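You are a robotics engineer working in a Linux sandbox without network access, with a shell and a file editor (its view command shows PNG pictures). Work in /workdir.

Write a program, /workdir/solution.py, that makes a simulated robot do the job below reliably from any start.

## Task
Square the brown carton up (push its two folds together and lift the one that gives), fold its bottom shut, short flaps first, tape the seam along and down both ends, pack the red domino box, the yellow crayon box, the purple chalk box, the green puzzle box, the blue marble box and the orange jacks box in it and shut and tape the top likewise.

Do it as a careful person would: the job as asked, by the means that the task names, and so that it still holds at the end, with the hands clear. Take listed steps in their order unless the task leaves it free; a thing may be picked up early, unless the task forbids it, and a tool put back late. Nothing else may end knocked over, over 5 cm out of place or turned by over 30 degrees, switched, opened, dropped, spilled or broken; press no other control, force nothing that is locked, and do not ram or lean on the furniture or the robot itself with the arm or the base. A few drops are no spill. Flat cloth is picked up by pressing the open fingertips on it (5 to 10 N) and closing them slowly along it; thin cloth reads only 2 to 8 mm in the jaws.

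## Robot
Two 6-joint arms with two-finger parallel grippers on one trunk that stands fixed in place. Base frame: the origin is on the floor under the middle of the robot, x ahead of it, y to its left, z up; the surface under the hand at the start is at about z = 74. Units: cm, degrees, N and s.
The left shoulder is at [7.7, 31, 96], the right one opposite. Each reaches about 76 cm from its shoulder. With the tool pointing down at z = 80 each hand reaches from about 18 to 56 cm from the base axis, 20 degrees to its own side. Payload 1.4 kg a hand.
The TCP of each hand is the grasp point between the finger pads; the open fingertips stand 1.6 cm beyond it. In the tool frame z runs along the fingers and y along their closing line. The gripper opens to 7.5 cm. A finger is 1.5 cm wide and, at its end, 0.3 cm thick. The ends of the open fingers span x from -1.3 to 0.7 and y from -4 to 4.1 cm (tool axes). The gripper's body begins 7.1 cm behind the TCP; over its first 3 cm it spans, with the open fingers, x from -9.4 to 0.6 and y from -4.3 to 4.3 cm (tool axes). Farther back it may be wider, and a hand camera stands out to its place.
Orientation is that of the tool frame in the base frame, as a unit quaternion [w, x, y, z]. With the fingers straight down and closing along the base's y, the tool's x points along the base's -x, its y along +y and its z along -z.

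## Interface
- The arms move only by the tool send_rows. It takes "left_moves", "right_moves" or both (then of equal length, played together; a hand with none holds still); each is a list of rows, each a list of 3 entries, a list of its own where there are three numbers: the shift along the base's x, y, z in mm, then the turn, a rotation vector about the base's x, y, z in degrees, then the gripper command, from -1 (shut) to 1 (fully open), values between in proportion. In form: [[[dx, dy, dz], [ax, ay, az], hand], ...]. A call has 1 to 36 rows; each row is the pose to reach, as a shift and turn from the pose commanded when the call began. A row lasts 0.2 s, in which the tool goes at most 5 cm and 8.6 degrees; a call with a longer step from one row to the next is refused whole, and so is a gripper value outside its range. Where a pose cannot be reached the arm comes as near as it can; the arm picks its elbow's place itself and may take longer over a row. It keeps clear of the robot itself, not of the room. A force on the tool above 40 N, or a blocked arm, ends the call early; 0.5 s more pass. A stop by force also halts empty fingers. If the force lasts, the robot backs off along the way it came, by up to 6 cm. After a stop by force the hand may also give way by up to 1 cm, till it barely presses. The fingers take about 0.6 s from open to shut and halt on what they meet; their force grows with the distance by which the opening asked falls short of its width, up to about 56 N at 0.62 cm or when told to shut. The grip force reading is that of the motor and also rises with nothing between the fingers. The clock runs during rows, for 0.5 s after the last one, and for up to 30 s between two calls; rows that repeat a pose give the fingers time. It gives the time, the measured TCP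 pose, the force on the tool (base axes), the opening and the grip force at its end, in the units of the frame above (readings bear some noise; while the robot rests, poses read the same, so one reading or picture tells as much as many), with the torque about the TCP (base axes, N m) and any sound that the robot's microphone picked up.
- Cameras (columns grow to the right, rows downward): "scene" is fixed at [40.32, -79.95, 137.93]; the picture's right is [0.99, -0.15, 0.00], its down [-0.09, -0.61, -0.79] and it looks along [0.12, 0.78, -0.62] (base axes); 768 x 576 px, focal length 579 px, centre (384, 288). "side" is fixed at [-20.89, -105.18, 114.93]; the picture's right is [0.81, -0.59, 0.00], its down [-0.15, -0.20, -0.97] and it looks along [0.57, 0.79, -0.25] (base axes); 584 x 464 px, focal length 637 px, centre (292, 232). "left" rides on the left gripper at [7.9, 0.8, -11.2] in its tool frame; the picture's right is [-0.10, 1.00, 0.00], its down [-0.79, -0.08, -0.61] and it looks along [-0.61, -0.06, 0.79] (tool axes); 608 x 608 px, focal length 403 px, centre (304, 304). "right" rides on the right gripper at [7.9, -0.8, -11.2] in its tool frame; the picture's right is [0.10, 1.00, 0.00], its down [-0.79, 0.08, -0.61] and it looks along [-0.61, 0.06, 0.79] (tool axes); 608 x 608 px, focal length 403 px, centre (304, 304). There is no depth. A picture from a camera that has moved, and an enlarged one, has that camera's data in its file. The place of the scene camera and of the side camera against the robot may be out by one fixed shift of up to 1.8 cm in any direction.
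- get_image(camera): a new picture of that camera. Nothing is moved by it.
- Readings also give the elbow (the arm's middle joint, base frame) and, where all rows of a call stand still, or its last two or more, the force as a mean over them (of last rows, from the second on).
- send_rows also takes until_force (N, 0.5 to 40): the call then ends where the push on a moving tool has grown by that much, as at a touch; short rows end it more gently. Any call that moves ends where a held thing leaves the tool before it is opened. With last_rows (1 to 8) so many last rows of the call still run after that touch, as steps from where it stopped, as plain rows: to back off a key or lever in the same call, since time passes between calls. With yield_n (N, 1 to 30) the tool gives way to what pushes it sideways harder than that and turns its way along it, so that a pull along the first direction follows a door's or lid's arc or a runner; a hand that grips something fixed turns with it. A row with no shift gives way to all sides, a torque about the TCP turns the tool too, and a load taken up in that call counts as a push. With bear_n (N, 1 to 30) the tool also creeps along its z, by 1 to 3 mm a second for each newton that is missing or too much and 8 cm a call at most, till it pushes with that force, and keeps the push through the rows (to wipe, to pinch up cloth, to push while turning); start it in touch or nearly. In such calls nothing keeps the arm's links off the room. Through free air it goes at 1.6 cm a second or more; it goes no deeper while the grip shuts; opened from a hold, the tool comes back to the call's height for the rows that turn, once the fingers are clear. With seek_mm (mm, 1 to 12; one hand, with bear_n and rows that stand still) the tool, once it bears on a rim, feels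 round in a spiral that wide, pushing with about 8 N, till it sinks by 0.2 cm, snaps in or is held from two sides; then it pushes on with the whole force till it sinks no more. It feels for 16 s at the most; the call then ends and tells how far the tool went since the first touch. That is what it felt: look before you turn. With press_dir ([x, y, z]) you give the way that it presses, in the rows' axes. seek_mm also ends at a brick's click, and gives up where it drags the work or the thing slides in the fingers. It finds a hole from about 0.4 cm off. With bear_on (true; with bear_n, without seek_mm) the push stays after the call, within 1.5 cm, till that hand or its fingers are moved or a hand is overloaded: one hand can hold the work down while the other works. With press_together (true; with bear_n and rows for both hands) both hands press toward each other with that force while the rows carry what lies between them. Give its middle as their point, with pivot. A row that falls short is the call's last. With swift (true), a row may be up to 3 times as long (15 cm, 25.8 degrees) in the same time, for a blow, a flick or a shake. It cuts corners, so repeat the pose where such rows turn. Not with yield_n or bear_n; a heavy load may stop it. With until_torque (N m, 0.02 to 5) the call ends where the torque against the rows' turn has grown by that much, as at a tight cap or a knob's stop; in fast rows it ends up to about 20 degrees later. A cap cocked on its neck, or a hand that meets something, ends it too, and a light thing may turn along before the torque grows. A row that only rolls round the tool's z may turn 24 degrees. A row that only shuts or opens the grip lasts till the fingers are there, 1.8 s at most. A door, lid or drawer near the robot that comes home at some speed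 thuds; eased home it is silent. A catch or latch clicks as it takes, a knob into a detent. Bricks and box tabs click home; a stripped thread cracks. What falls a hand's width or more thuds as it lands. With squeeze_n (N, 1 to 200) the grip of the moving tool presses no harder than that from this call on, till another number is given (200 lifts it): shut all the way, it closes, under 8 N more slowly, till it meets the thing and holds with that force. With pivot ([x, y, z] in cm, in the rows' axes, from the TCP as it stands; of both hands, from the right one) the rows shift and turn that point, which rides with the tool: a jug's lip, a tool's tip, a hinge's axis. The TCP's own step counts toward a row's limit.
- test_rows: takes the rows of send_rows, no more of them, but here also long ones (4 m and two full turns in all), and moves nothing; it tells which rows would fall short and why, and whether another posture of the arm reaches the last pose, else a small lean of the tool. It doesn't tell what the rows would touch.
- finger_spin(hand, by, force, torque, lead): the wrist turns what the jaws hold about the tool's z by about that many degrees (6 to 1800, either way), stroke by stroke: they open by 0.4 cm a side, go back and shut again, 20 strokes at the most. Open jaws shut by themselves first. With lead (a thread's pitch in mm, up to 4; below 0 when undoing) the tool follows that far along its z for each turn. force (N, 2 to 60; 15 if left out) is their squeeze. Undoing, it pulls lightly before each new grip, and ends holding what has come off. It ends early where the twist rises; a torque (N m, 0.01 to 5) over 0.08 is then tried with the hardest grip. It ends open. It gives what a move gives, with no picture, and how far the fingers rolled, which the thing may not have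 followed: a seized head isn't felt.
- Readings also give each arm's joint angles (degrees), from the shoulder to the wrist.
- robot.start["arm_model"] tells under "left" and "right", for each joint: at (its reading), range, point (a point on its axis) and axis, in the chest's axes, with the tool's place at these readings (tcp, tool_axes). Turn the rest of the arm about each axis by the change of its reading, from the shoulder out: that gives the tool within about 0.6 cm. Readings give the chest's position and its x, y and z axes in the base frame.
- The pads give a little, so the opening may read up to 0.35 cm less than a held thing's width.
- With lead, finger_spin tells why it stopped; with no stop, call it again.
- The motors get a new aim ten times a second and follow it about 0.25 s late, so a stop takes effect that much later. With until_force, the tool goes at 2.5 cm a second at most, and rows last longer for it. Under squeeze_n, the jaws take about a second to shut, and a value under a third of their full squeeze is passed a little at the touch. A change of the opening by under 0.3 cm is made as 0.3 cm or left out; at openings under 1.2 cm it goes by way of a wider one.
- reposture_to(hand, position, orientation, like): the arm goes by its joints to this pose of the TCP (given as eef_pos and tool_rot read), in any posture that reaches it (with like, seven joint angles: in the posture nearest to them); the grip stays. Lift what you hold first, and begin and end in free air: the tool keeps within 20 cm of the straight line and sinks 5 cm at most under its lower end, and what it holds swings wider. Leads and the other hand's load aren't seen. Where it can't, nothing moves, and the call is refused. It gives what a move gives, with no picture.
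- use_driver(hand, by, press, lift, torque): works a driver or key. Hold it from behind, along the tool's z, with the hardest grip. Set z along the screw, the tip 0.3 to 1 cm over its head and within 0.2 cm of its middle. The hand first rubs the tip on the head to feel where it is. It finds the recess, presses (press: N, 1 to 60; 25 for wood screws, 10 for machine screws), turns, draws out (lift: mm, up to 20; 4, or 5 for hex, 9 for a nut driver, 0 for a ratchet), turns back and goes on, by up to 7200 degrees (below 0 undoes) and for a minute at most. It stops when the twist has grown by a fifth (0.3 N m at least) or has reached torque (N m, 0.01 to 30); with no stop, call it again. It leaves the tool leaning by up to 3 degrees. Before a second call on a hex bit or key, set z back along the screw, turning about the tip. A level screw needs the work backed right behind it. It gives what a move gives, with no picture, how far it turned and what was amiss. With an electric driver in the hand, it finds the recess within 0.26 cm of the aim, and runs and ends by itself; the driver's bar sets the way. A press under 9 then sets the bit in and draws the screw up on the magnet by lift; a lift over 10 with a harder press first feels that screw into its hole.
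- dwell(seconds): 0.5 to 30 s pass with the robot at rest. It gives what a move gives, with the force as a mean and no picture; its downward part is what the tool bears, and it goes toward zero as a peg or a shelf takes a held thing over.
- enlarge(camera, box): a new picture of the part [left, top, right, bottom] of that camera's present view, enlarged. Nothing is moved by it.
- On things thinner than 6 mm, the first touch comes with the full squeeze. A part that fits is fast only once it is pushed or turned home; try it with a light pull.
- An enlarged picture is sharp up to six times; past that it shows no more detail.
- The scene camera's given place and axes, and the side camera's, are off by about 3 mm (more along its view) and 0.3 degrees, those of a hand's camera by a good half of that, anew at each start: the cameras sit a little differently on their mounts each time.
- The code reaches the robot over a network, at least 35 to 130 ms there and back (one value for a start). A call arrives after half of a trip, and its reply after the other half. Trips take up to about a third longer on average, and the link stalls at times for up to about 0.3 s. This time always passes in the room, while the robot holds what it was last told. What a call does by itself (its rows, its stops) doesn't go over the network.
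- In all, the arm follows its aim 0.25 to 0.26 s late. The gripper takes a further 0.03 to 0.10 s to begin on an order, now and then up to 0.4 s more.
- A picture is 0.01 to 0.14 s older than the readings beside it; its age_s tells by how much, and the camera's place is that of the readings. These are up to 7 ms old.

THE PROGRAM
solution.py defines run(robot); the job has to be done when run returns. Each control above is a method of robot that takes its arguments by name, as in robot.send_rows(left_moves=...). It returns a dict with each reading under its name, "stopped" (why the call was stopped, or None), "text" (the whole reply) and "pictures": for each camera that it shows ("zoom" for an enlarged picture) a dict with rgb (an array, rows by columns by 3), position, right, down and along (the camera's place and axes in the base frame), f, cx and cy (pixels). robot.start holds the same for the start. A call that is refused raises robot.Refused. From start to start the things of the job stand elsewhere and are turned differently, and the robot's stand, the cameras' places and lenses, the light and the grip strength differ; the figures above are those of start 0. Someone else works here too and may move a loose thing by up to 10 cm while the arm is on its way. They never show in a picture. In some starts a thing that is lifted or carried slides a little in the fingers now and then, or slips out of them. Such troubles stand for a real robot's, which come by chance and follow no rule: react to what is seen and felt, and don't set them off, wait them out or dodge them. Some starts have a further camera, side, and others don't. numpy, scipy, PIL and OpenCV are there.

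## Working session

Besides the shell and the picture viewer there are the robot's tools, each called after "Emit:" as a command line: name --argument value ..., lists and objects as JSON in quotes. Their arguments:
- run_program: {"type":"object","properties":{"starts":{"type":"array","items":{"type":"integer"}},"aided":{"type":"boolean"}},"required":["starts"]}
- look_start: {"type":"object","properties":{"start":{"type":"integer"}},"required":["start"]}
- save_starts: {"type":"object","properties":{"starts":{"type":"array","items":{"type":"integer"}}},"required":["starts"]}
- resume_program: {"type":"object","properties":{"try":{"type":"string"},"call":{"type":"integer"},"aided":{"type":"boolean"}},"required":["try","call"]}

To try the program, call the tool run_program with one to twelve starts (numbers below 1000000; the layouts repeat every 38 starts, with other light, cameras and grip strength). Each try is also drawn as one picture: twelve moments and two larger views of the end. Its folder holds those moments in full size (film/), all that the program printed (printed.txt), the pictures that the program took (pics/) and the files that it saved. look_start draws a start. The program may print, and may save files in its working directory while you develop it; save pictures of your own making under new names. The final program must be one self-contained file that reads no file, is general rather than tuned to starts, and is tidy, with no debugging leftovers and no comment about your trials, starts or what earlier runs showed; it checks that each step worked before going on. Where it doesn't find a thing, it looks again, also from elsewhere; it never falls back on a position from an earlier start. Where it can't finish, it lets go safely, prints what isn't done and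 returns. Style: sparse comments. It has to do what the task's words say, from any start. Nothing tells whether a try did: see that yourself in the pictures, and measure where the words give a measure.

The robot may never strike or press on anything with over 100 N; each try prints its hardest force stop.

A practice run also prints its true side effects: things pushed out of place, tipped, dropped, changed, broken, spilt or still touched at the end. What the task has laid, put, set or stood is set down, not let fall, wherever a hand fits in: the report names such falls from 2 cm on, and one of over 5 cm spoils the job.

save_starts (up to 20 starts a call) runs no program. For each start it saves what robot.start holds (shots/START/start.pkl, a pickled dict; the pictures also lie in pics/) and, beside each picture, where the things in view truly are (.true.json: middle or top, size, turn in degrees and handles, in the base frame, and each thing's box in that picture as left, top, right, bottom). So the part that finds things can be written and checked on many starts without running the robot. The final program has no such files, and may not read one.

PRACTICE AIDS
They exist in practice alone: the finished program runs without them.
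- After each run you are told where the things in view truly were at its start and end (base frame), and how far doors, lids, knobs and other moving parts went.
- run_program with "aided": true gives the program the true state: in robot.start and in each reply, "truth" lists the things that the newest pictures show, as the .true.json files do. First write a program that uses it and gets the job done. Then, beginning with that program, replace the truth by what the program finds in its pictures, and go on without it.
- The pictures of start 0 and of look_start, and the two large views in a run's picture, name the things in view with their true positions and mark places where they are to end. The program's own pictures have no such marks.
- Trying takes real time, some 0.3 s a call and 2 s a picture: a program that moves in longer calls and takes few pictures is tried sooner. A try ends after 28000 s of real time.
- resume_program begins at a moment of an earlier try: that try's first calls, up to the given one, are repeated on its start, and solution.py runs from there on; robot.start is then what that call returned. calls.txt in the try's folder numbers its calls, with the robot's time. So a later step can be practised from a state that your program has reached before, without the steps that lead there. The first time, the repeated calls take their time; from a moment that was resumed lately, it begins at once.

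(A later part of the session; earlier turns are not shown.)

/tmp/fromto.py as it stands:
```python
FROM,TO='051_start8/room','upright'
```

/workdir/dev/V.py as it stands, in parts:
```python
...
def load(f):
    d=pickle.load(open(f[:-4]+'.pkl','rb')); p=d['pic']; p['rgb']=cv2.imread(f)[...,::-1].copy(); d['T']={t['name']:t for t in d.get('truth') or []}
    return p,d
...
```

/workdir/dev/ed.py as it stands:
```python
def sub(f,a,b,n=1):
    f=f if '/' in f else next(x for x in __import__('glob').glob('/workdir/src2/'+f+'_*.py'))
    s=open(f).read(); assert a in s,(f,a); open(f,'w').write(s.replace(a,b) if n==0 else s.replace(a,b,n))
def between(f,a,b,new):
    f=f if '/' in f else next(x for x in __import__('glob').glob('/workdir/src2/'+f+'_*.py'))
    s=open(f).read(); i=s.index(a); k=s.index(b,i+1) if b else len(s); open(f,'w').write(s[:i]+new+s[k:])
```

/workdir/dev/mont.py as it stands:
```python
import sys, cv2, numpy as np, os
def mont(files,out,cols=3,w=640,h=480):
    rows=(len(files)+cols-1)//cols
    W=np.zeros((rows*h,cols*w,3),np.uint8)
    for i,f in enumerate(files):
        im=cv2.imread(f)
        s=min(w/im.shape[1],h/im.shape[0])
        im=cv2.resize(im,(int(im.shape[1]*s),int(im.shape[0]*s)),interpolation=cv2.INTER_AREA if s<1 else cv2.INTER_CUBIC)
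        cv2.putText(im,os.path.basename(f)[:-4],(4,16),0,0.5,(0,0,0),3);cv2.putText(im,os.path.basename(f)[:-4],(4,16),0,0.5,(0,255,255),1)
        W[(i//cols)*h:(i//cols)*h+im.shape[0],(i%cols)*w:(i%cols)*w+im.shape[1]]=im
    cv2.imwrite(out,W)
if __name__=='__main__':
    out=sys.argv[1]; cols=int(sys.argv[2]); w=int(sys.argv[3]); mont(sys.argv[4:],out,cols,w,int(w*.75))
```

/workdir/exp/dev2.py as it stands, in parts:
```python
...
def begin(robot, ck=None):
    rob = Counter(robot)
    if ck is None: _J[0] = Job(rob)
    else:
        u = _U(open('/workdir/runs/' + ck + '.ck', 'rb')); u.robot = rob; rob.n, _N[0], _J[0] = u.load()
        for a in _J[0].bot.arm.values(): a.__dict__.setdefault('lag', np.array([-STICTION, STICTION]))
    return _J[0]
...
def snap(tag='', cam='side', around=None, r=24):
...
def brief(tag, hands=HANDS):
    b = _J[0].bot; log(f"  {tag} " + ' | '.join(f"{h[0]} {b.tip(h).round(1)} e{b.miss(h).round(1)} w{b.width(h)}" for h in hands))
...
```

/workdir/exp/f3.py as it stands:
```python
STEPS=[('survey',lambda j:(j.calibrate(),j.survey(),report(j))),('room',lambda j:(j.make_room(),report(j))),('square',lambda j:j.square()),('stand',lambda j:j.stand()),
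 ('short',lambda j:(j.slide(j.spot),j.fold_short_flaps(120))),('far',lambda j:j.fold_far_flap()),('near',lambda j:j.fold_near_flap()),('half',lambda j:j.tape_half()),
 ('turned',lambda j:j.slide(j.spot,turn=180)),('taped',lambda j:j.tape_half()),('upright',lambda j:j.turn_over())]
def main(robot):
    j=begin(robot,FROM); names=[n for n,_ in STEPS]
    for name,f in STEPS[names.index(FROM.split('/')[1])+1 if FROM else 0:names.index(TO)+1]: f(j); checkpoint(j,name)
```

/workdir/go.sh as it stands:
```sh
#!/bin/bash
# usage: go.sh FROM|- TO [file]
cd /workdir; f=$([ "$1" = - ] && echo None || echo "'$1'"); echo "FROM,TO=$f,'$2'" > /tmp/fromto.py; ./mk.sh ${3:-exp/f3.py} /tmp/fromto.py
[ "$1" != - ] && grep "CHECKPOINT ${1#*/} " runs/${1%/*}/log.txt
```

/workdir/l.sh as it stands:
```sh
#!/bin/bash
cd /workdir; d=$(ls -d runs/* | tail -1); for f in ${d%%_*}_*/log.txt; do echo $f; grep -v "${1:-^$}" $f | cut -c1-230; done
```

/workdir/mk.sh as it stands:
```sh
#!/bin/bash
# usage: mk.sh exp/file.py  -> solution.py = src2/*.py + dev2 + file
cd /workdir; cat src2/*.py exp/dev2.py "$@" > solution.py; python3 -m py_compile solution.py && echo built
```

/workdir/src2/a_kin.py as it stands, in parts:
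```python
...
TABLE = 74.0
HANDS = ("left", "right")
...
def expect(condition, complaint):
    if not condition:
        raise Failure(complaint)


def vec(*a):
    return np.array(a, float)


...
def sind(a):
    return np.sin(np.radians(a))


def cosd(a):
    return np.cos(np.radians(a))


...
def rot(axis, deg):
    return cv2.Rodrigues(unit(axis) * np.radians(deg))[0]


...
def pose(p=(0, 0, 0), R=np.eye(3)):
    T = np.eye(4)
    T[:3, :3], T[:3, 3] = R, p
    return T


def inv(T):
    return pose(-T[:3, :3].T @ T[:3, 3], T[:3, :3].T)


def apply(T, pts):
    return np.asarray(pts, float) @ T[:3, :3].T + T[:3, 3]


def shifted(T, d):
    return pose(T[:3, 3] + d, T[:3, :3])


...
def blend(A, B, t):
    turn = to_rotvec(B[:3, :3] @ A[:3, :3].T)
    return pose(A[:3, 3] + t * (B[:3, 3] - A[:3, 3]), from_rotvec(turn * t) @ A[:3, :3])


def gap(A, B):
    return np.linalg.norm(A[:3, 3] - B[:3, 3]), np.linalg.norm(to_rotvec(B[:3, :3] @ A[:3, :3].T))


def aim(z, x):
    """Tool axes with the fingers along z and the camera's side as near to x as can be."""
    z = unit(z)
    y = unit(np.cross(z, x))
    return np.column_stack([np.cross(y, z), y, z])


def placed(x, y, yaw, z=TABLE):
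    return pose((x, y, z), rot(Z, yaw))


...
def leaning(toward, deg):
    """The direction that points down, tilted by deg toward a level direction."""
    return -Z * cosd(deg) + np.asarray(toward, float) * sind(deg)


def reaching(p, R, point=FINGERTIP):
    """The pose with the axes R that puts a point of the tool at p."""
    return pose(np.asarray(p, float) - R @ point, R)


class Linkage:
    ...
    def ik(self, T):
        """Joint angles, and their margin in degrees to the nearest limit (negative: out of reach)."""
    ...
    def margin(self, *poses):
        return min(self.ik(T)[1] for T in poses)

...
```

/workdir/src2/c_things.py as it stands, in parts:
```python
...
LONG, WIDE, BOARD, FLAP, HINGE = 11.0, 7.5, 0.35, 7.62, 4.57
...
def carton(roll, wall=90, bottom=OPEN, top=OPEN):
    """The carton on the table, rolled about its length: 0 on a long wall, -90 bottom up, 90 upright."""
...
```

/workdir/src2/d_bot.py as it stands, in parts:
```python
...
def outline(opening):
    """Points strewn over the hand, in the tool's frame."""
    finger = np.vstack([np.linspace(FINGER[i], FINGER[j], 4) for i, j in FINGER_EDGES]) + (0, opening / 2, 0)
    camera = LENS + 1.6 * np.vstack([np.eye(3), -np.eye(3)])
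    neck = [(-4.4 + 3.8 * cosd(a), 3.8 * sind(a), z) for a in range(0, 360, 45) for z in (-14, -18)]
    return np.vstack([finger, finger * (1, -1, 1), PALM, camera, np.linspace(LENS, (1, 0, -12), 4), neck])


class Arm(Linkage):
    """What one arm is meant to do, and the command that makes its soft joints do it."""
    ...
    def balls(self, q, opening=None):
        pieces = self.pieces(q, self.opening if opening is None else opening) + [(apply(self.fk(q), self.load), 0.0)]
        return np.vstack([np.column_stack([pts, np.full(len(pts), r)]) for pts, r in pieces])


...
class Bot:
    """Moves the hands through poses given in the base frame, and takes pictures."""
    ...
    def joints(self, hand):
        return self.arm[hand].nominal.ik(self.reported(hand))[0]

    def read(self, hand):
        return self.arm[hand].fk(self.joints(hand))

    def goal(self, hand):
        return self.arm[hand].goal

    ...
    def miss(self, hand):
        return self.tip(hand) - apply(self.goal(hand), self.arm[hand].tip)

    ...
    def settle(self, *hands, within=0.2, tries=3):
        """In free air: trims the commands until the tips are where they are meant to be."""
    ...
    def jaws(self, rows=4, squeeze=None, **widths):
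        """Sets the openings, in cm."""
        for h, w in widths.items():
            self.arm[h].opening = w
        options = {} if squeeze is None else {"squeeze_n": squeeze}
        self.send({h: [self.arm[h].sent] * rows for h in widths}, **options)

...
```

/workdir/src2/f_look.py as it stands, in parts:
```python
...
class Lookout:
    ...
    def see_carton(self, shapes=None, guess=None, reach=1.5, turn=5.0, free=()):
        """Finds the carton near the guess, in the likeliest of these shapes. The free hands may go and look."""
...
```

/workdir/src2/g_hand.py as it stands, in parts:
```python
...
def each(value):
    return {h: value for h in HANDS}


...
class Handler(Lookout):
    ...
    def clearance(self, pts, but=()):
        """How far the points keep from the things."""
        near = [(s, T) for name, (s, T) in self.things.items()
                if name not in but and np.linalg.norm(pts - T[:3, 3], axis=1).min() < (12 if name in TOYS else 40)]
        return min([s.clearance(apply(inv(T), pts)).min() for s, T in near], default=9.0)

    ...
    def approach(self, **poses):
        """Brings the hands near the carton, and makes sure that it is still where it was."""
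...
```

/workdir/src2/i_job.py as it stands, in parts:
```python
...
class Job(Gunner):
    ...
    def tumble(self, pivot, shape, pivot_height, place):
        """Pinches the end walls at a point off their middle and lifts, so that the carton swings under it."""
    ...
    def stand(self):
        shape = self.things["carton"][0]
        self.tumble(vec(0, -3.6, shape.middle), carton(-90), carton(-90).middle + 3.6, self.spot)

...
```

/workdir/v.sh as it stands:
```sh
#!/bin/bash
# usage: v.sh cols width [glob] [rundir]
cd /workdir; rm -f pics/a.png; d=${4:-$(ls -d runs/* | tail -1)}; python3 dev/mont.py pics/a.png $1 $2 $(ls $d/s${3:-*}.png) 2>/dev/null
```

View /workdir/pics/a.png

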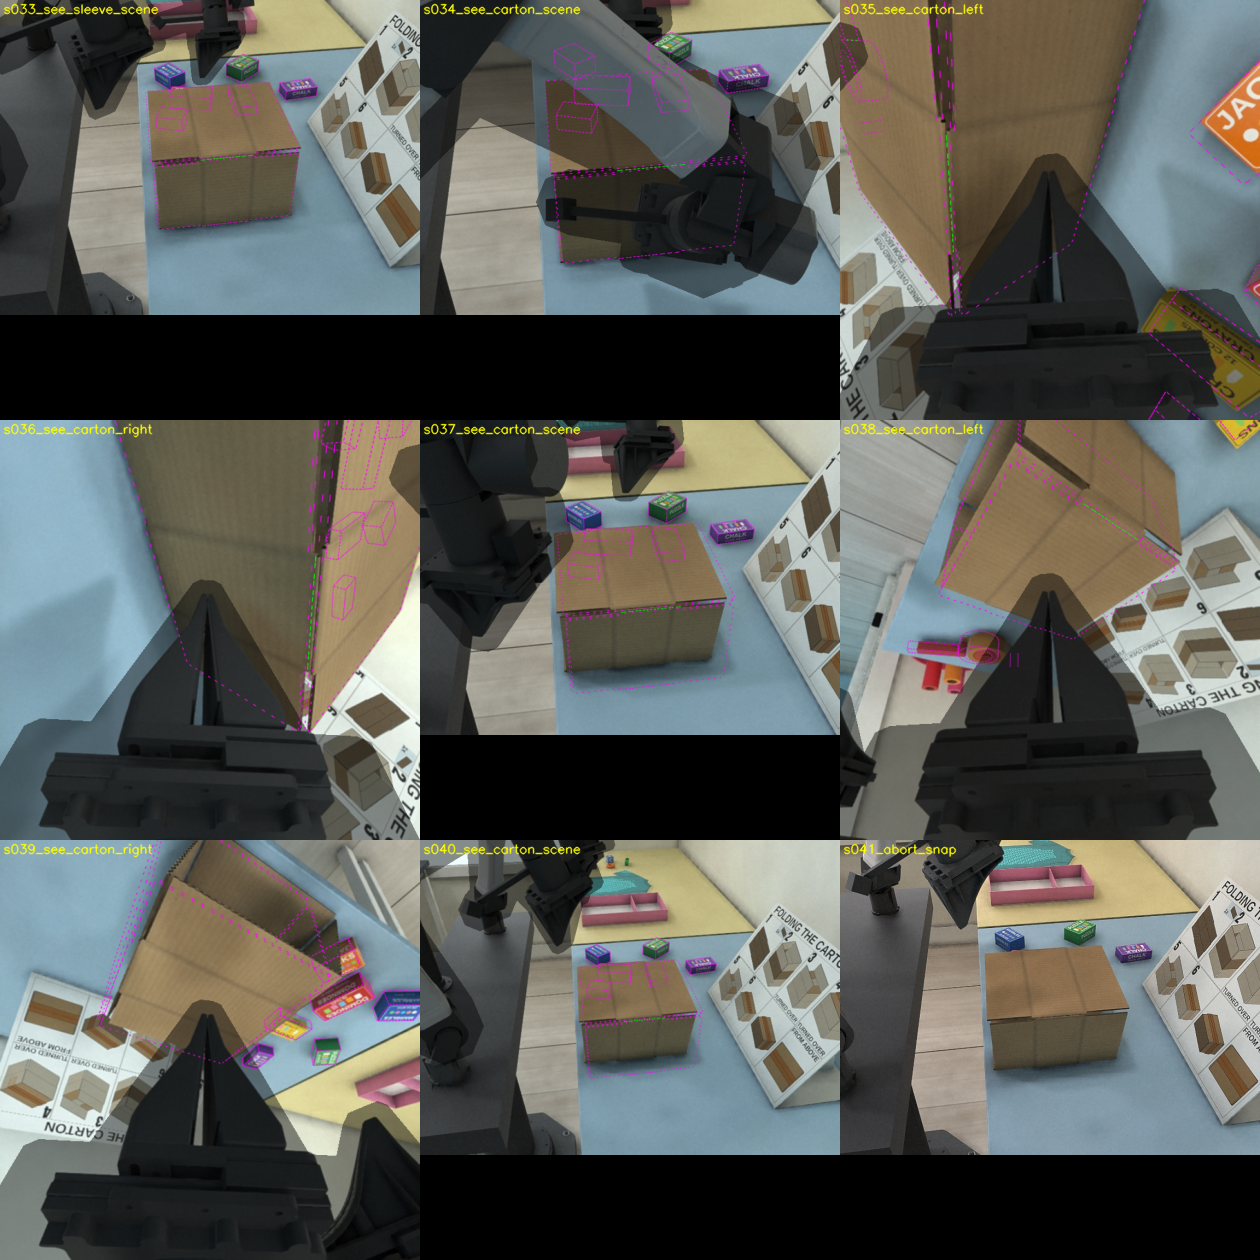

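```bash
cd /workdir; ls exp src 2>/dev/null | tr '\n' ' '; grep -n "def " exp/sq.py; grep -n -A28 "def tumble\|def swing_over\|def stand" exp/sq.py | cut -c1-250 | head -80
```

```text
exp: dev2.py devlib.py e1.py e10.py e11.py e12.py e13.py e14.py e15.py e16.py e17.py e18.py e19.py e2.py e20.py e21.py e22.py e23.py e24.py e3.py e4.py e5.py e6.py e7.py e8.py e9.py f1.py f2.py f3.py gun.py sq.py x1.py  src: a_kin.py b_bot.py 1:def square(b,C):
17:    def A(th,ln=28): return eased('right',tipat(P(dr+11+15*cosd(th),z0+15*sind(th))+lean(ln)[:,2]*np.interp(th,[2,30],[.3,1.5])+u*np.interp(th,[2,30],[0,.5]),lean(ln)))
30:def pinch_pose(h,c,u,out=0,ln=45,yaw=15):
34:def tubelog(b,tag):
37:def tumble(b,c,u,c2,u2,up,F=4):
52:def box_frame(b):
59:def finger(p,R,opening=0.0,which=0):
62:def fold_short(b,B,top=120):
64:    def F(h,a,r=5.8,off=.5):
77:def fold_far(b,B):
79:    def S(h,a,r,p=None,w=0,y=0,x=5.8,ln=32,back=0,off=0):
101:def fold_near(b,B):
103:    def N(a,off=0,r=5.9,w=3.6):
37:def tumble(b,c,u,c2,u2,up,F=4):
38-    both=lambda *a,**k: {h:pinch_pose(h,*a,**k) for h in HANDS}
39-    b.swing(**both(c+Z*5,u,out=4))
40-    b.move(**both(c,u,out=1.5)); b.settle(*HANDS)
41-    b.move(**both(c,u),push={'left':F*u,'right':-F*u},rows=5)
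42-    out=(b.miss('right')-b.miss('left'))@u/2
43-    b.move(**both(c,u,out=out),rows=2); tubelog(b,f'squeeze {out:.1f}')
44-    for t in (.4,.7,1):
45-        b.move(**both(c+Z*t*(up-c[2]),u,out=out),step=.8); tubelog(b,'lift')
46-    snap(b,'lift',c+Z*5,r=25,cams=('side',))
47-    b.move(**both(vec(*c2[:2],up),u2,out=out),push={'left':F*u2,'right':-F*u2},step=1); tubelog(b,'carry')
48-    b.move(**both(c2,u2,out=out),step=.6); tubelog(b,'down')
49-    b.move(**both(c2,u2,out=2),push={'left':0*u,'right':0*u},rows=6); b.move(**both(c2+Z*3,u2,out=6)); tubelog(b,'free')
50-    snap(b,'free',c2,r=25,cams=('side',))
51-
52-def box_frame(b):
53-    """origin: centre of the upper hinge plane; x along the seam to the robot's right, y away, z up"""
54-    T=alltruth(b); C,th=tube_frame(T); mid=apply(C,(7.5*cosd(th),0,.17+7.5*sind(th)))
55-    if DRY: return pose((44,-13,90.6),rot(Z,-90))
56-    u=unit(C[:3,0]*(1,1,0)); u=u*np.sign(-u[1])
57-    return pose(mid+Z*4.55,np.column_stack([u,np.cross(Z,u),Z]))
58-
59-def finger(p,R,opening=0.0,which=0):
60-    """tool pose with one fingertip (which=+1/-1 along tool y) at p"""
61-    return pose(np.asarray(p,float)-R@vec(0,which*opening/2,1.6),R)
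62-def fold_short(b,B,top=120):
63-    u,v=B[:3,0],B[:3,1]
64-    def F(h,a,r=5.8,off=.5):
65-        s=side_of(h); d=s*u*sind(a)+Z*cosd(a); n=-s*u*cosd(a)+Z*sind(a); ln=np.interp(a,[0,45,90,135],[56,40,32,22])
```

```bash
cd /workdir; sed -n 30,33p exp/sq.py; grep -n "tumble(" exp/e*.py | cut -c1-260; grep -h -A7 "^squeeze" runs/0[23]*/log.txt runs/0[23]*/printed.txt 2>/dev/null | head -30 | cut -c1-200; python3 - <<'E'
exec(open('/workdir/dev/V.py').read())
f=open('/workdir/runs/054_start8/joints.pk','rb'); L=[]
try:
    while 1: L.append(pickle.load(f))
except EOFError: pass
for n,name,k,d in L:
    if 196<n<203: print(n,{h:(d[h][1].round(),(d[h][0]-d[h][1]).round(1)) for h in d})
E
```

```text
def pinch_pose(h,c,u,out=0,ln=45,yaw=15):
    s=side_of(h); v=np.cross(Z,u)
    R=aim(-Z*cosd(ln)+s*u*sind(ln), -v*cosd(yaw)+s*u*sind(yaw)*cosd(ln)+Z*sind(yaw)*sind(ln))
    return eased(h,pose(c-s*u*(11.2+out)-R@vec(.7,0,1.6),R))
exp/e17.py:6:    tumble(b,c,u,vec(44,-13,74+15.3),-Y,74+19.5); checkpoint(b,'stand')
exp/e18.py:5:    tumble(b,c,u,vec(44,-13,74+15.3),-Y,74+19.5); checkpoint(b,'stand')
197 {'left': (array([ 24.,  40., 101.,  15.,  48.,  44.]), array([ 0.3, -1.9, -0.6,  0.7, -1. , -0.5])), 'right': (array([-15.,  45.,  93.,  57.,  47.,  -4.]), array([ 0.1,  0.6, -0.7,  0.8, -0.8, -0.9]))}
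198 {'left': (array([ 26.,  40., 100.,  13.,  49.,  47.]), array([ 1.5,  0.8, -1.4, -2.2, -0.9,  1.5])), 'right': (array([-13.,  44.,  95.,  55.,  46.,  -1.]), array([ 1.5, -1.2,  0.6, -0.1, -3. ,  1.6]))}
199 {'left': (array([ 26.,  40., 100.,  13.,  49.,  47.]), array([ 1.5,  0.9, -1.6, -2. , -1. ,  1.3])), 'right': (array([-13.,  44.,  95.,  55.,  46.,  -1.]), array([ 1.4, -1.2,  0.6,  0.2, -2.9,  1.5]))}
200 {'left': (array([27., 29., 89., 33., 49., 48.]), array([ 0.3, -1.3, -1.5,  1.3, -0.9,  0.4])), 'right': (array([-12.,  34.,  83.,  77.,  44.,   0.]), array([ 0.4, -1.5, -0.6,  0.6, -1.2,  0.5]))}
201 {'left': (array([25., 35., 79., 40., 47., 45.]), array([-0.4,  1.4, -1.2,  0.6, -1.2, -0.4])), 'right': (array([-10.,  41.,  70.,  81.,  44.,   2.]), array([ 0.3,  1. , -0.5,  0.6, -1.2,  0.5]))}
202 {'left': (array([25., 38., 83., 31., 46., 44.]), array([-0.3,  1.2,  0.8, -1. , -1. , -0.3])), 'right': (array([-10.,  43.,  77.,  73.,  44.,   2.]), array([ 0.3,  1.1,  0.7, -0.9, -1.2,  0.4]))}
```

```bash
cd /workdir; cat >> exp/dev2.py <<'E'
def watch(fn, every=1, split=0, pics=True, r=24):
    """after each move made by the function fn: log the truth and keep a picture"""
    old = Bot.move; k = [0]
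    def move(self, *a, **o):
        hands = [h for h in HANDS if h in o]; me = sys._getframe(1).f_code.co_name == fn
        n = max(1, int(max(gap(self.goal(h), o[h])[0] for h in hands) / split)) if me and split and not any(isinstance(o[h], list) for h in hands) and any(np.any(self.arm[h].push) for h in hands) else 1
        g = {h: self.goal(h) for h in hands}
        for i in range(n):
            old(self, *a, **({**o, **{h: blend(g[h], o[h], (i + 1) / n) for h in hands}} if n > 1 else o))
            if me and not DRY and any(np.any(self.arm[h].push) for h in HANDS):
                k[0] += 1
                if k[0] % every == 0: snap(f'{fn}{sys._getframe(1).f_lineno}', r=r); brief('    ')
    Bot.move = move
import sys
E
cat > exp/x1.py <<'E'
def main(robot):
    j=begin(robot,FROM); watch('tumble',split=3); j.stand()
E
./go.sh 054_start8/square x exp/x1.py
```

```text
built
CHECKPOINT square call 185 t 296.1 real 74
```

Emit:
resume_program --try "054_start8" --call 185 --aided true

```text
start 8: the program ran to its end; ended at 342 s after 38 calls; force stops 0; side effects: none; picture: runs/055_start8/film.png
truly, at the start (base frame, cm): brown carton middle [43.2, -19.4, 74.2], turned -92.0 degrees; red domino box middle [41.5, 15.8, 75.7], turned -13.0 degrees; brown carton inside top [39.2, -19.3, 81.8], turned -92.0 degrees; yellow crayon box middle [42.1, 4.5, 75.1], turned 111.0 degrees; purple chalk box middle [69.0, 16.5, 75.3], turned -173.0 degrees; green puzzle box middle [57.2, 28.9, 75.8], turned 40.0 degrees; blue marble box middle [37.2, 27.4, 75.8], turned -57.0 degrees; orange jacks box middle [59.5, 2.6, 75.5], turned -144.0 degrees; brown carton left bottom flap middle [35.3, -15.7, 74.8], turned to 0.0 degrees (shut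 90.0, open 0.0); brown carton front bottom flap middle [34.8, -19.1, 74.2], turned to 0.0 degrees (shut 90.0, open 0.0); brown carton left wall middle [43.3, -15.9, 74.8], turned to 2.0 degrees (shut 90.0, open 0.0); brown carton back bottom flap middle [34.3, -34.1, 75.1], turned to 0.0 degrees (shut 90.0, open 0.0); brown carton back wall middle [42.7, -34.4, 75.1], turned to 178.0 degrees (shut 90.0, open 0.0); brown carton left top flap middle [51.3, -16.2, 74.8], turned to 0.0 degrees (shut 90.0, open 0.0); brown carton front top flap middle [51.6, -19.7, 74.2], turned to 0.0 degrees (shut 90.0, open 0.0); brown carton right bottom flap middle [34.6, -37.7, 74.4], turned to -0.0 degrees (shut 90.0, open 0.0)
truly, at the end (base frame, cm): brown carton middle [43.3, -10.1, 74.2], turned -94.0 degrees; red domino box middle [41.5, 15.8, 75.7], turned -13.0 degrees; brown carton inside top [39.4, -9.9, 81.8], turned -94.0 degrees; yellow crayon box middle [54.9, 13.2, 75.1], turned -89.0 degrees; purple chalk box middle [69.0, 16.5, 75.3], turned -173.0 degrees; green puzzle box middle [57.2, 28.9, 75.8], turned 40.0 degrees; blue marble box middle [37.2, 27.4, 75.8], turned -57.0 degrees; orange jacks box middle [35.6, 8.1, 75.5], turned 160.0 degrees; brown carton back bottom flap middle [34.6, -15.0, 88.5], turned to 0.0 degrees (shut 90.0, open 0.0); brown carton back wall middle [43.0, -15.6, 88.5], turned to 111.5 degrees (shut 90.0, open 0.0); brown carton left bottom flap middle [36.0, -1.2, 81.4], turned to 0.3 degrees (shut 90.0, open 0.0); brown carton right bottom flap middle [34.4, -23.5, 81.3], turned to -0.0 degrees (shut 90.0, open 0.0); brown carton left wall middle [43.9, -1.7, 81.4], turned to 68.5 degrees (shut 90.0, open 0.0); brown carton right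 wall middle [42.4, -24.0, 81.3], turned to 68.5 degrees (shut 90.0, open 0.0); brown carton back top flap middle [51.3, -16.2, 88.5], turned to 0.0 degrees (shut 90.0, open 0.0); brown carton left top flap middle [51.9, -2.3, 81.4], turned to -0.0 degrees (shut 90.0, open 0.0)
truly, parts that move: brown carton left bottom flap turns from 90 (shut) to 0 (open) degrees: 0 at the start, 0 to 0.4 on the way, 0.3 at the end; brown carton front bottom flap turns from 90 (shut) to 0 (open) degrees: 0 at the start, 0 to 0.6 on the way, 0.5 at the end; brown carton left wall turns from 90 (shut) to 0 (open) degrees: 2 at the start, 2 to 135 on the way, 68.5 at the end; brown carton back bottom flap turns from 90 (shut) to 0 (open) degrees: 0 at the start, 0 to 0 on the way, 0 at the end; brown carton back wall turns from 90 (shut) to 0 (open) degrees: 178 at the start, 52.2 to 178 on the way, 111.5 at the end; brown carton left top flap turns from 90 (shut) to 0 (open) degrees: 0 at the start, 0 to 0 on the way, -0 at the end; brown carton front top flap turns from 90 (shut) to 0 (open) degrees: 0 at the start, 0 to 0.2 on the way, 0.1 at the end; brown carton right bottom flap turns from 90 (shut) to 0 (open) degrees: -0 at the start, -0 to -0 on the way, -0 at the end
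```

```bash
cd /workdir; ./l.sh; ./v.sh 3 400 "*tumble*snap"
```

```text
runs/055_start8/log.txt
  see tumble:1702>approach:1331 (43.2,-13.6,-90)->(43.2,-13.6,-90) r0 w91 n268 sh0.65 sc0.32 v3 | [43.3, -13.9, 74.2] yaw -90.0 tilt 0 wall 91.3 
  TRUE tumble1705 [43.5, -13.3, 74.2] yaw -92.0 tilt 0 wall 87.0 
       l [40.5 -2.1 82.1] e[0.2 0.  0.4] w0.06 | r [ 39.9 -25.   81.7] e[-0.3  0.   0. ] w0.02
  TRUE tumble1709 [43.6, -12.0, 74.2] yaw -91.0 tilt 0 wall 77.6 
       l [40.7 -2.2 82.1] e[ 0.3 -0.1  0.4] w0.06 | r [ 40.  -24.9  81.6] e[-0.2  0.1 -0.1] w0.02
  TRUE tumble1710 [43.5, -11.5, 76.1] yaw -92.0 tilt 10 wall 66.1 
       l [40.4 -2.8 85.8] e[ 0.1 -0.7  0.2] w0.06 | r [ 39.8 -24.3  85.3] e[-0.4  0.6 -0.4] w0.04
  TRUE tumble1710 [43.3, -11.8, 76.9] yaw -92.0 tilt 15 wall 68.4 
       l [40.2 -2.8 89.4] e[-0.2 -0.7 -0.2] w0.08 | r [ 39.8 -23.9  89.4] e[-0.4  1.  -0.1] w0.04
  TRUE tumble1710 [43.3, -10.1, 74.2] yaw -94.0 tilt 0 wall 78.8 
       l [40.2 -3.  93.7] e[-0.1 -0.9  0.2] w0.08 | r [ 40.  -23.8  93.6] e[-0.2  1.2  0.1] w0.04
  TRUE tumble1711 [43.3, -10.1, 74.2] yaw -94.0 tilt 0 wall 78.8 
       l [42.9 -2.9 94.2] e[-0.8 -1.4  0.7] w0.08 | r [ 43.2 -23.2  93.9] e[-0.4  1.3  0.4] w0.04
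  TRUE tumble1713 [43.3, -10.1, 74.2] yaw -94.0 tilt 0 wall 78.8 
       l [43.4 -3.1 90.6] e[-0.3 -1.5  1.3] w0.08 | r [ 43.3 -23.1  90.1] e[-0.4  1.3  0.9] w0.04
  !! FAIL tumble:1717>see_carton:1042 the carton is not to be seen as it should be
ABORT Failure('the carton is not to be seen as it should be') [('main', 2000), ('stand', 1722), ('tumble', 1717), ('_seen', 1959), ('see_carton', 1042), ('expect', 40)]
  TRUE abort [43.3, -10.1, 74.2] yaw -94.0 tilt 0 wall 68.5 
```

View /workdir/pics/a.png

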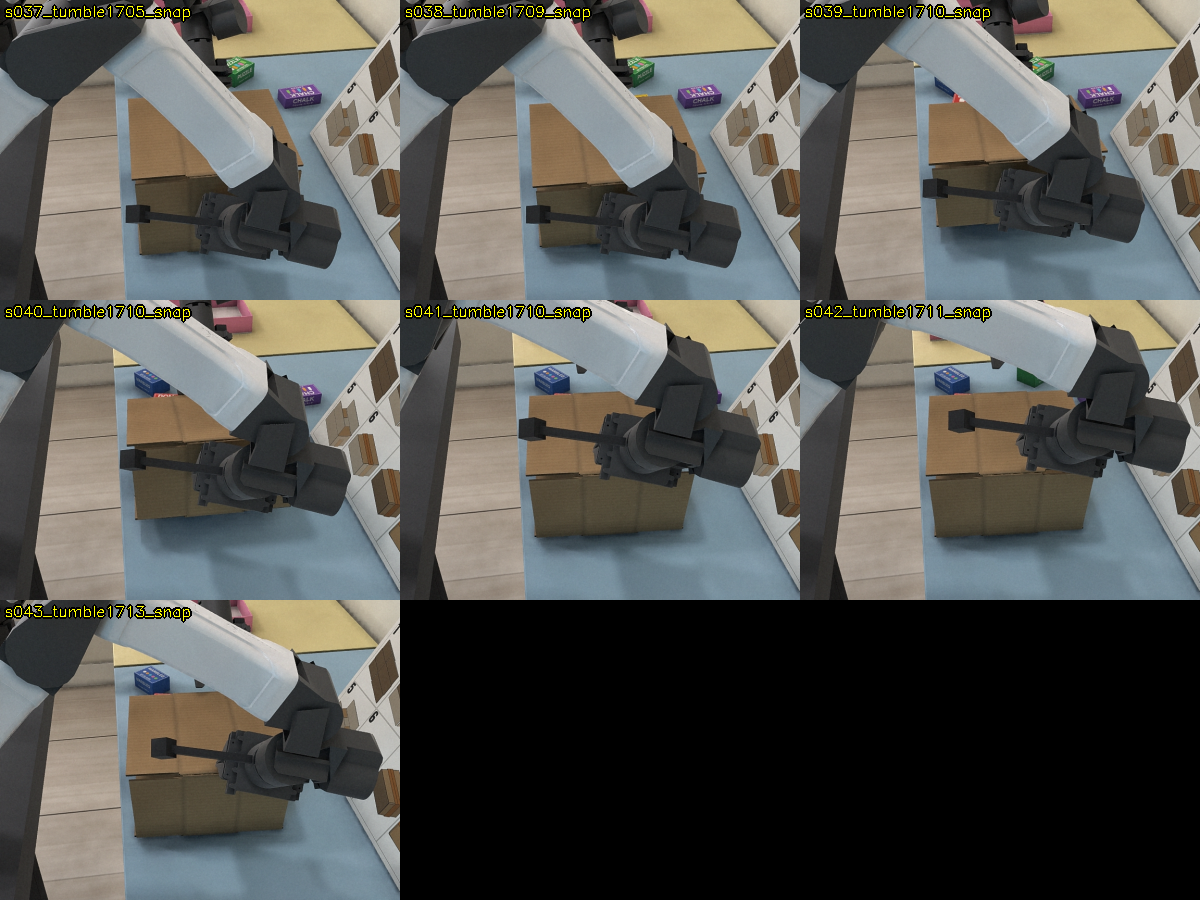

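```bash
cd /workdir; cat > /tmp/t1.py <<'E'
exec(open('/workdir/dev/V.py').read())
arm=Arm('left')
def frames(mid0,mid1,pivot,x0,x1,y,high):
    P0=placed(x0,y,-90)@pose(mid0*Z)@pose(pivot); P1=placed(x1,y,-90)@pose(mid1*Z,rot(X,-90))@pose(pivot)
    up=lambda P:shifted(P,Z*(TABLE+high-P[2,3]))
    return [P0]+[blend(up(P0),up(P1),t) for t in np.linspace(0,1,7)]+[P1]
for name,args in (('stand',(7.5,12.2,vec(0,0,0),43,43,-13,16)),('stand49',(7.5,12.2,vec(0,0,0),49,49,-13,16)),('t1',(12.2,7.5,vec(0,0,1),43,45,-13,17)),('t2',(7.5,4.7,vec(0,-2.5,0),45,42,-18,14))):
    F=frames(*args); out=[]
    for al,side,psi in product((15,25,35,45,55),(1,-1),(15,0,-15,-30,-45)):
        d=rot(X,psi)@Y; G=reaching(-(LONG+.3)*X,aim(X*cosd(al)+d*sind(al),side*d),vec(-1.3 if side>0 else .7,0,1.6))
        P=[f@G for f in F]; q=np.array([arm.ik(T)[0] for T in P]); m=arm.margin(*P)
        low=min((arm.balls(k,6)[:,2]-arm.balls(k,6)[:,3]).min() for k in q)-TABLE; o=apply(G,outline(6.0)); wall=(-(LONG+.3)-o[outline(6.0)[:,2]<-3,0]).min()
        if m>0 and low>2 and wall>.8: out.append(f'{al} {side} {psi}: m{m:.0f} low{low:.1f} wall{wall:.1f} {q[0].round()} {q[-1].round()}')
    print(name,len(out)); print('\n'.join(out[::max(1,len(out)//7)]))
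E
python3 /tmp/t1.py | sed 's/  */ /g'
```

```text
stand 5
15 1 -30: m4 low2.7 wall4.2 [ 26. 53. 133. -84. 40. -70.] [ 20. 43. 104. -10. 18. -15.]
25 1 -30: m8 low3.4 wall3.0 [ 31. 48. 137. -80. 54. -72.] [ 21. 45. 87. 27. 23. -36.]
25 1 -45: m16 low3.8 wall3.0 [ 29. 41. 135. -63. 50. -63.] [ 20. 55. 73. 45. 18. -35.]
35 1 -30: m12 low3.8 wall1.6 [ 36. 44. 140. -76. 68. -72.] [ 23. 51. 71. 51. 30. -47.]
35 1 -45: m4 low4.0 wall1.6 [ 34. 36. 136. -55. 63. -64.] [ 22. 66. 47. 77. 24. -50.]
stand49 5
15 1 -30: m14 low2.7 wall4.2 [ 22. 56. 119. -72. 36. -71.] [ 18. 53. 82. 8. 16. -21.]
25 1 -15: m4 low2.1 wall3.0 [ 27. 58. 124. -84. 51. -81.] [ 20. 50. 78. 26. 27. -44.]
25 1 -30: m18 low3.4 wall3.0 [ 26. 51. 124. -69. 49. -73.] [ 19. 60. 59. 47. 22. -42.]
35 1 -15: m4 low2.4 wall1.6 [ 31. 56. 128. -84. 66. -82.] [ 22. 54. 63. 46. 35. -52.]
45 -1 -30: m1 low3.1 wall2.8 [ 24. 51. 122. -61. 66. 103.] [ 18. 69. 45. 78. 39. 115.]
t1 5
25 1 -15: m2 low3.1 wall3.0 [ 32. 42. 142. -86. 56. -81.] [ 21. 49. 91. 11. 28. -42.]
25 1 -30: m20 low3.4 wall3.0 [ 31. 33. 140. -68. 54. -72.] [ 20. 57. 77. 29. 22. -39.]
25 1 -45: m14 low3.8 wall3.0 [ 29. 28. 136. -51. 50. -63.] [ 19. 68. 58. 51. 17. -39.]
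35 1 -15: m4 low5.1 wall1.6 [ 37. 39. 144. -84. 71. -81.] [ 23. 51. 81. 30. 36. -49.]
35 1 -30: m11 low4.4 wall1.6 [ 36. 29. 142. -62. 68. -72.] [ 22. 63. 59. 54. 30. -50.]
t2 4
25 1 -30: m11 low3.1 wall3.0 [ 38. 49. 132. -77. 61. -69.] [ 28. 52. 90. 6. 26. -22.]
25 1 -45: m17 low3.5 wall3.0 [ 36. 44. 129. -62. 57. -60.] [ 26. 59. 79. 18. 19. -17.]
35 1 -30: m17 low3.8 wall1.6 [ 43. 45. 133. -71. 75. -69.] [ 29. 56. 74. 33. 31. -36.]
35 1 -45: m11 low3.7 wall1.6 [ 41. 39. 130. -52. 69. -60.] [ 28. 69. 53. 56. 24. -36.]
```

```bash
cd /workdir; cat > /tmp/t1.py <<'E'
exec(open('/workdir/dev/V.py').read())
def frames(mid0,mid1,pivot,x0,x1,y,high,short):
    P0=placed(x0,y,-90)@pose(mid0*Z)@pose(pivot); P1=placed(x1,y,-90)@pose(mid1*Z,rot(X,-90+short))@pose(pivot)
    up=lambda P:shifted(P,Z*(TABLE+high-P[2,3]))
    return [P0]+[blend(up(P0),up(P1),t) for t in np.linspace(0,1,7)]+[P1]
for h in HANDS:
  arm=Arm(h); s=arm.side
  for name,args in (('stand',(7.5,12.2,vec(0,0,2.5),43,43,-13,18,0)),('stand49',(7.5,12.2,vec(0,0,2.5),49,49,-13,18,0)),('t1',(12.2,7.5,vec(0,0,1.5),43,45,-13,17,0)),('t2',(7.5,4.7,vec(0,-2,2.5),45,42,-16,16,0))):
    F=frames(*args); out=[]
    for al,side,psi in product((15,22,29,36,45,55),(1,-1),(15,0,-15,-25,-35,-45,-55)):
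        d=rot(X,psi)@Y; G=reaching(-s*(LONG+.3)*X,aim(s*X*cosd(al)+d*sind(al),side*d),vec(-1.3 if side>0 else .7,0,1.6))
        P=[f@G for f in F]; q=np.array([arm.ik(T)[0] for T in P]); m=arm.margin(*P)
        low=min((arm.balls(k,6)[:,2]-arm.balls(k,6)[:,3]).min() for k in q)-TABLE; o=apply(G,outline(6.0)); wall=(-(LONG+.3)-s*o[outline(6.0)[:,2]<-3,0]).min()
        if m>0 and low>2 and wall>.8: out.append((min(m,10)+2*low,f'{al} {side} {psi}: m{m:.0f} low{low:.1f} wall{wall:.1f} {q[0].round()} {q[-1].round()} dq{np.abs(np.diff(q,axis=0)).max():.0f}'))
    print(h,name,len(out)); print('\n'.join(o for _,o in sorted(out)[-2:]))
E
python3 /tmp/t1.py | sed 's/  */ /g'
```

```text
left stand 13
22 1 -35: m17 low6.2 wall3.3 [ 29. 41. 137. -71. 48. -68.] [ 20. 52. 78. 31. 19. -33.] dq19
29 1 -35: m19 low6.3 wall2.4 [ 32. 37. 139. -67. 58. -69.] [ 21. 57. 63. 53. 24. -44.] dq22
left stand49 11
15 1 -35: m13 low5.2 wall4.2 [ 22. 49. 120. -64. 35. -68.] [ 17. 61. 67. 20. 15. -21.] dq15
22 1 -25: m14 low5.3 wall3.3 [ 25. 49. 125. -71. 46. -76.] [ 18. 61. 58. 39. 21. -40.] dq21
left t1 11
29 1 -25: m17 low4.2 wall2.4 [ 33. 33. 142. -71. 60. -75.] [ 21. 57. 74. 34. 27. -45.] dq21
36 1 -25: m14 low4.6 wall1.5 [ 37. 30. 143. -68. 71. -74.] [ 22. 60. 63. 49. 33. -51.] dq26
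left t2 9
29 1 -25: m11 low3.4 wall2.4 [ 37. 44. 136. -77. 65. -74.] [ 25. 55. 81. 22. 28. -36.] dq18
36 1 -25: m14 low3.8 wall1.5 [ 41. 41. 137. -74. 75. -73.] [ 26. 58. 70. 38. 33. -43.] dq21
right stand 0

right stand49 0

right t1 0

right t2 0
```

```bash
cd /workdir; python3 - <<'E'
exec(open('dev/ed.py').read())
between('i','    def tumble','    def upper','''    def tumble(self, offset, after, place, quarter=90):
        """Clamps the end walls between three fingertips, lifts the carton and rolls its near side up."""
        bot, (before, T) = self.bot, self.things["carton"]
        start = T @ pose(before.middle * Z + offset)
        end = placed(*place, -90) @ pose(after.middle * Z, rot(X, -quarter)) @ pose(offset)
        corners = apply(inv(start) @ T, before.corners)
        low = min((corners @ rot(X, -a)[2]).min() for a in np.linspace(0, quarter, 7))
        lifted = [shifted(F, (TABLE + 1.8 - low - F[2, 3]) * Z) for F in (start, end)]
        frames = [start] + [blend(*lifted, t) for t in np.linspace(0, 1, 7)] + [end]

        def grip(tilt, spin):
            toward = rot(X, -spin) @ Y
            return reaching(-(LONG + 0.3) * X, aim(X * cosd(tilt) + toward * sind(tilt), toward), vec(-1.3, 0, 1.6))

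        def merit(G):
            room = min(self.clearance(apply(F @ G, outline(6.0)), ["carton"]) for F in (start, end))
            return min(bot.arm["left"].margin(*(F @ G for F in frames)) / 6, room, 2.5) + (start @ G)[2, 2] / 9

        G = max((grip(*angles) for angles in product((16, 22, 29, 35), (20, 28, 35, 43, 50))), key=merit)
        expect(merit(G) > 0, "the left hand has no room beside the carton")

        def hands(F, out, up=0.0):
            u, v = F[:3, 0], np.cross(Z, F[:3, 0])
            R = aim(leaning(-u, 45), -v * cosd(15) + (Z - u) * sind(15) * sind(45))
            right = reaching(F[:3, 3] + u * (LONG + 0.3 + out) + up * Z, R, vec(0.7, 0, 1.6))
            return {"left": shifted(F @ G, up * Z - out * u), "right": right}

        def squeeze(F):
            return {"left": 5.5 * F[:3, 0], "right": -5.5 * F[:3, 0]}

        bot.jaws(left=5.6, right=0, rows=2)
        self.approach(**hands(start, 4, 2))
        bot.move(**hands(start, 1.2))
        bot.settle(*HANDS)
        bot.move(**hands(start, 0), push=squeeze(start), rows=6)
        out = (bot.miss("right") - bot.miss("left")) @ start[:3, 0] / 2
        expect(abs(out) < 1.5, "the fingers have missed the carton's end walls")
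        bot.move(**hands(frames[1], out), step=1.0)
        bot.move(**{h: [hands(F, out)[h] for F in frames[2:-1]] for h in HANDS}, push=squeeze(end), step=1, turn=3.5)
        bot.move(**hands(end, out, -0.3), step=0.6)
        bot.move(**hands(end, 1.5, -0.3), push=each(0 * Z), rows=6)
        bot.move(**hands(end, 4.5, 2))
        self.see_carton([after, before], placed(*place, -90), 3, 8, HANDS)
        expect(self.things["carton"][0] is after, "the carton has not turned over")

    def stand(self):
        self.tumble(2.5 * Z, carton(-90), self.spot)

''')
between('i','''        self.tumble(vec(0, -5.0''',None,'''        self.tumble(vec(0, -2.5, 1.8), lying, self.spot + (2, -4))
        self.tumble(vec(0, -2, 2.5), upright, self.spot - (1, 9))
''')
E
./go.sh - upright; python3 dev/dry.py 8 -f -e; ./go.sh 054_start8/square upright
```

```text
built
8: 11s calls 305 rows 2133 pics 41 {}
built
CHECKPOINT square call 185 t 296.1 real 74
```

Emit:
resume_program --try "054_start8" --call 185 --aided true

```text
start 8: the program ran to its end; ended at 346 s after 24 calls; force stops 0; side effects: none; picture: runs/056_start8/film.png
truly, at the start (base frame, cm): brown carton middle [43.2, -19.4, 74.2], turned -92.0 degrees; red domino box middle [41.5, 15.8, 75.7], turned -13.0 degrees; brown carton inside top [39.2, -19.3, 81.8], turned -92.0 degrees; yellow crayon box middle [42.1, 4.5, 75.1], turned 111.0 degrees; purple chalk box middle [69.0, 16.5, 75.3], turned -173.0 degrees; green puzzle box middle [57.2, 28.9, 75.8], turned 40.0 degrees; blue marble box middle [37.2, 27.4, 75.8], turned -57.0 degrees; orange jacks box middle [59.5, 2.6, 75.5], turned -144.0 degrees; brown carton left bottom flap middle [35.3, -15.7, 74.8], turned to 0.0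 degrees (shut 90.0, open 0.0); brown carton front bottom flap middle [34.8, -19.1, 74.2], turned to 0.0 degrees (shut 90.0, open 0.0); brown carton left wall middle [43.3, -15.9, 74.8], turned to 2.0 degrees (shut 90.0, open 0.0); brown carton back bottom flap middle [34.3, -34.1, 75.1], turned to 0.0 degrees (shut 90.0, open 0.0); brown carton back wall middle [42.7, -34.4, 75.1], turned to 178.0 degrees (shut 90.0, open 0.0); brown carton left top flap middle [51.3, -16.2, 74.8], turned to 0.0 degrees (shut 90.0, open 0.0); brown carton front top flap middle [51.6, -19.7, 74.2], turned to 0.0 degrees (shut 90.0, open 0.0); brown carton right bottom flap middle [34.6, -37.7, 74.4], turned to -0.0 degrees (shut 90.0, open 0.0)
truly, at the end (base frame, cm): brown carton middle [41.1, -0.4, 74.2], turned -77.0 degrees; red domino box middle [41.5, 15.8, 75.7], turned -13.0 degrees; brown carton inside top [37.3, -1.3, 81.8], turned -77.0 degrees; yellow crayon box middle [55.4, 16.0, 75.1], turned -103.0 degrees; purple chalk box middle [69.0, 16.5, 75.3], turned -173.0 degrees; green puzzle box middle [57.2, 28.9, 75.8], turned 40.0 degrees; blue marble box middle [37.2, 27.4, 75.8], turned -57.0 degrees; orange jacks box middle [33.9, 11.8, 75.5], turned -170.0 degrees; brown carton back bottom flap middle [34.7, -9.8, 87.4], turned to 0.1 degrees (shut 90.0, open 0.0); brown carton back wall middle [42.9, -7.9, 87.4], turned to 120.9 degrees (shut 90.0, open 0.0); brown carton left bottom flap middle [31.7, 4.8, 80.9], turned to 0.3 degrees (shut 90.0, open 0.0); brown carton right bottom flap middle [36.8, -16.9, 80.7], turned to -0.0 degrees (shut 90.0, open 0.0); brown carton back top flap middle [51.1, -5.9, 87.4], turned to 0.6 degrees (shut 90.0, open 0.0);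 brown carton left wall middle [39.4, 6.7, 80.9], turned to 59.1 degrees (shut 90.0, open 0.0); brown carton right wall middle [44.6, -15.0, 80.7], turned to 59.1 degrees (shut 90.0, open 0.0); brown carton left top flap middle [47.2, 8.6, 80.9], turned to -0.0 degrees (shut 90.0, open 0.0)
truly, parts that move: brown carton left bottom flap turns from 90 (shut) to 0 (open) degrees: 0 at the start, 0 to 0.3 on the way, 0.3 at the end; brown carton front bottom flap turns from 90 (shut) to 0 (open) degrees: 0 at the start, 0 to 1 on the way, 1 at the end; brown carton left wall turns from 90 (shut) to 0 (open) degrees: 2 at the start, 2 to 91.3 on the way, 59.1 at the end; brown carton back bottom flap turns from 90 (shut) to 0 (open) degrees: 0 at the start, 0 to 0.1 on the way, 0.1 at the end; brown carton back wall turns from 90 (shut) to 0 (open) degrees: 178 at the start, 88.7 to 178 on the way, 120.9 at the end; brown carton left top flap turns from 90 (shut) to 0 (open) degrees: 0 at the start, 0 to 0 on the way, -0 at the end; brown carton front top flap turns from 90 (shut) to 0 (open) degrees: 0 at the start, 0 to 1.2 on the way, 1.2 at the end; brown carton right bottom flap turns from 90 (shut) to 0 (open) degrees: -0 at the start, -0 to -0 on the way, -0 at the end
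```

```bash
cd /workdir; ./l.sh
```

```text
runs/056_start8/log.txt
  see tumble:1719>approach:1331 (43.2,-13.6,-90)->(43.2,-13.2,-90) r0 w91 n71 sh0.73 sc0.33 v1 | [43.3, -13.9, 74.2] yaw -90.0 tilt 0 wall 91.3 
  !! FAIL tumble:1730>see_carton:1042 the carton is not to be seen as it should be
ABORT Failure('the carton is not to be seen as it should be') [('main', 2016), ('<lambda>', 2011), ('stand', 1734), ('tumble', 1730), ('_seen', 1971), ('see_carton', 1042), ('expect', 40)]
  TRUE abort [41.1, -0.4, 74.2] yaw -77.0 tilt 0 wall 59.1 
```

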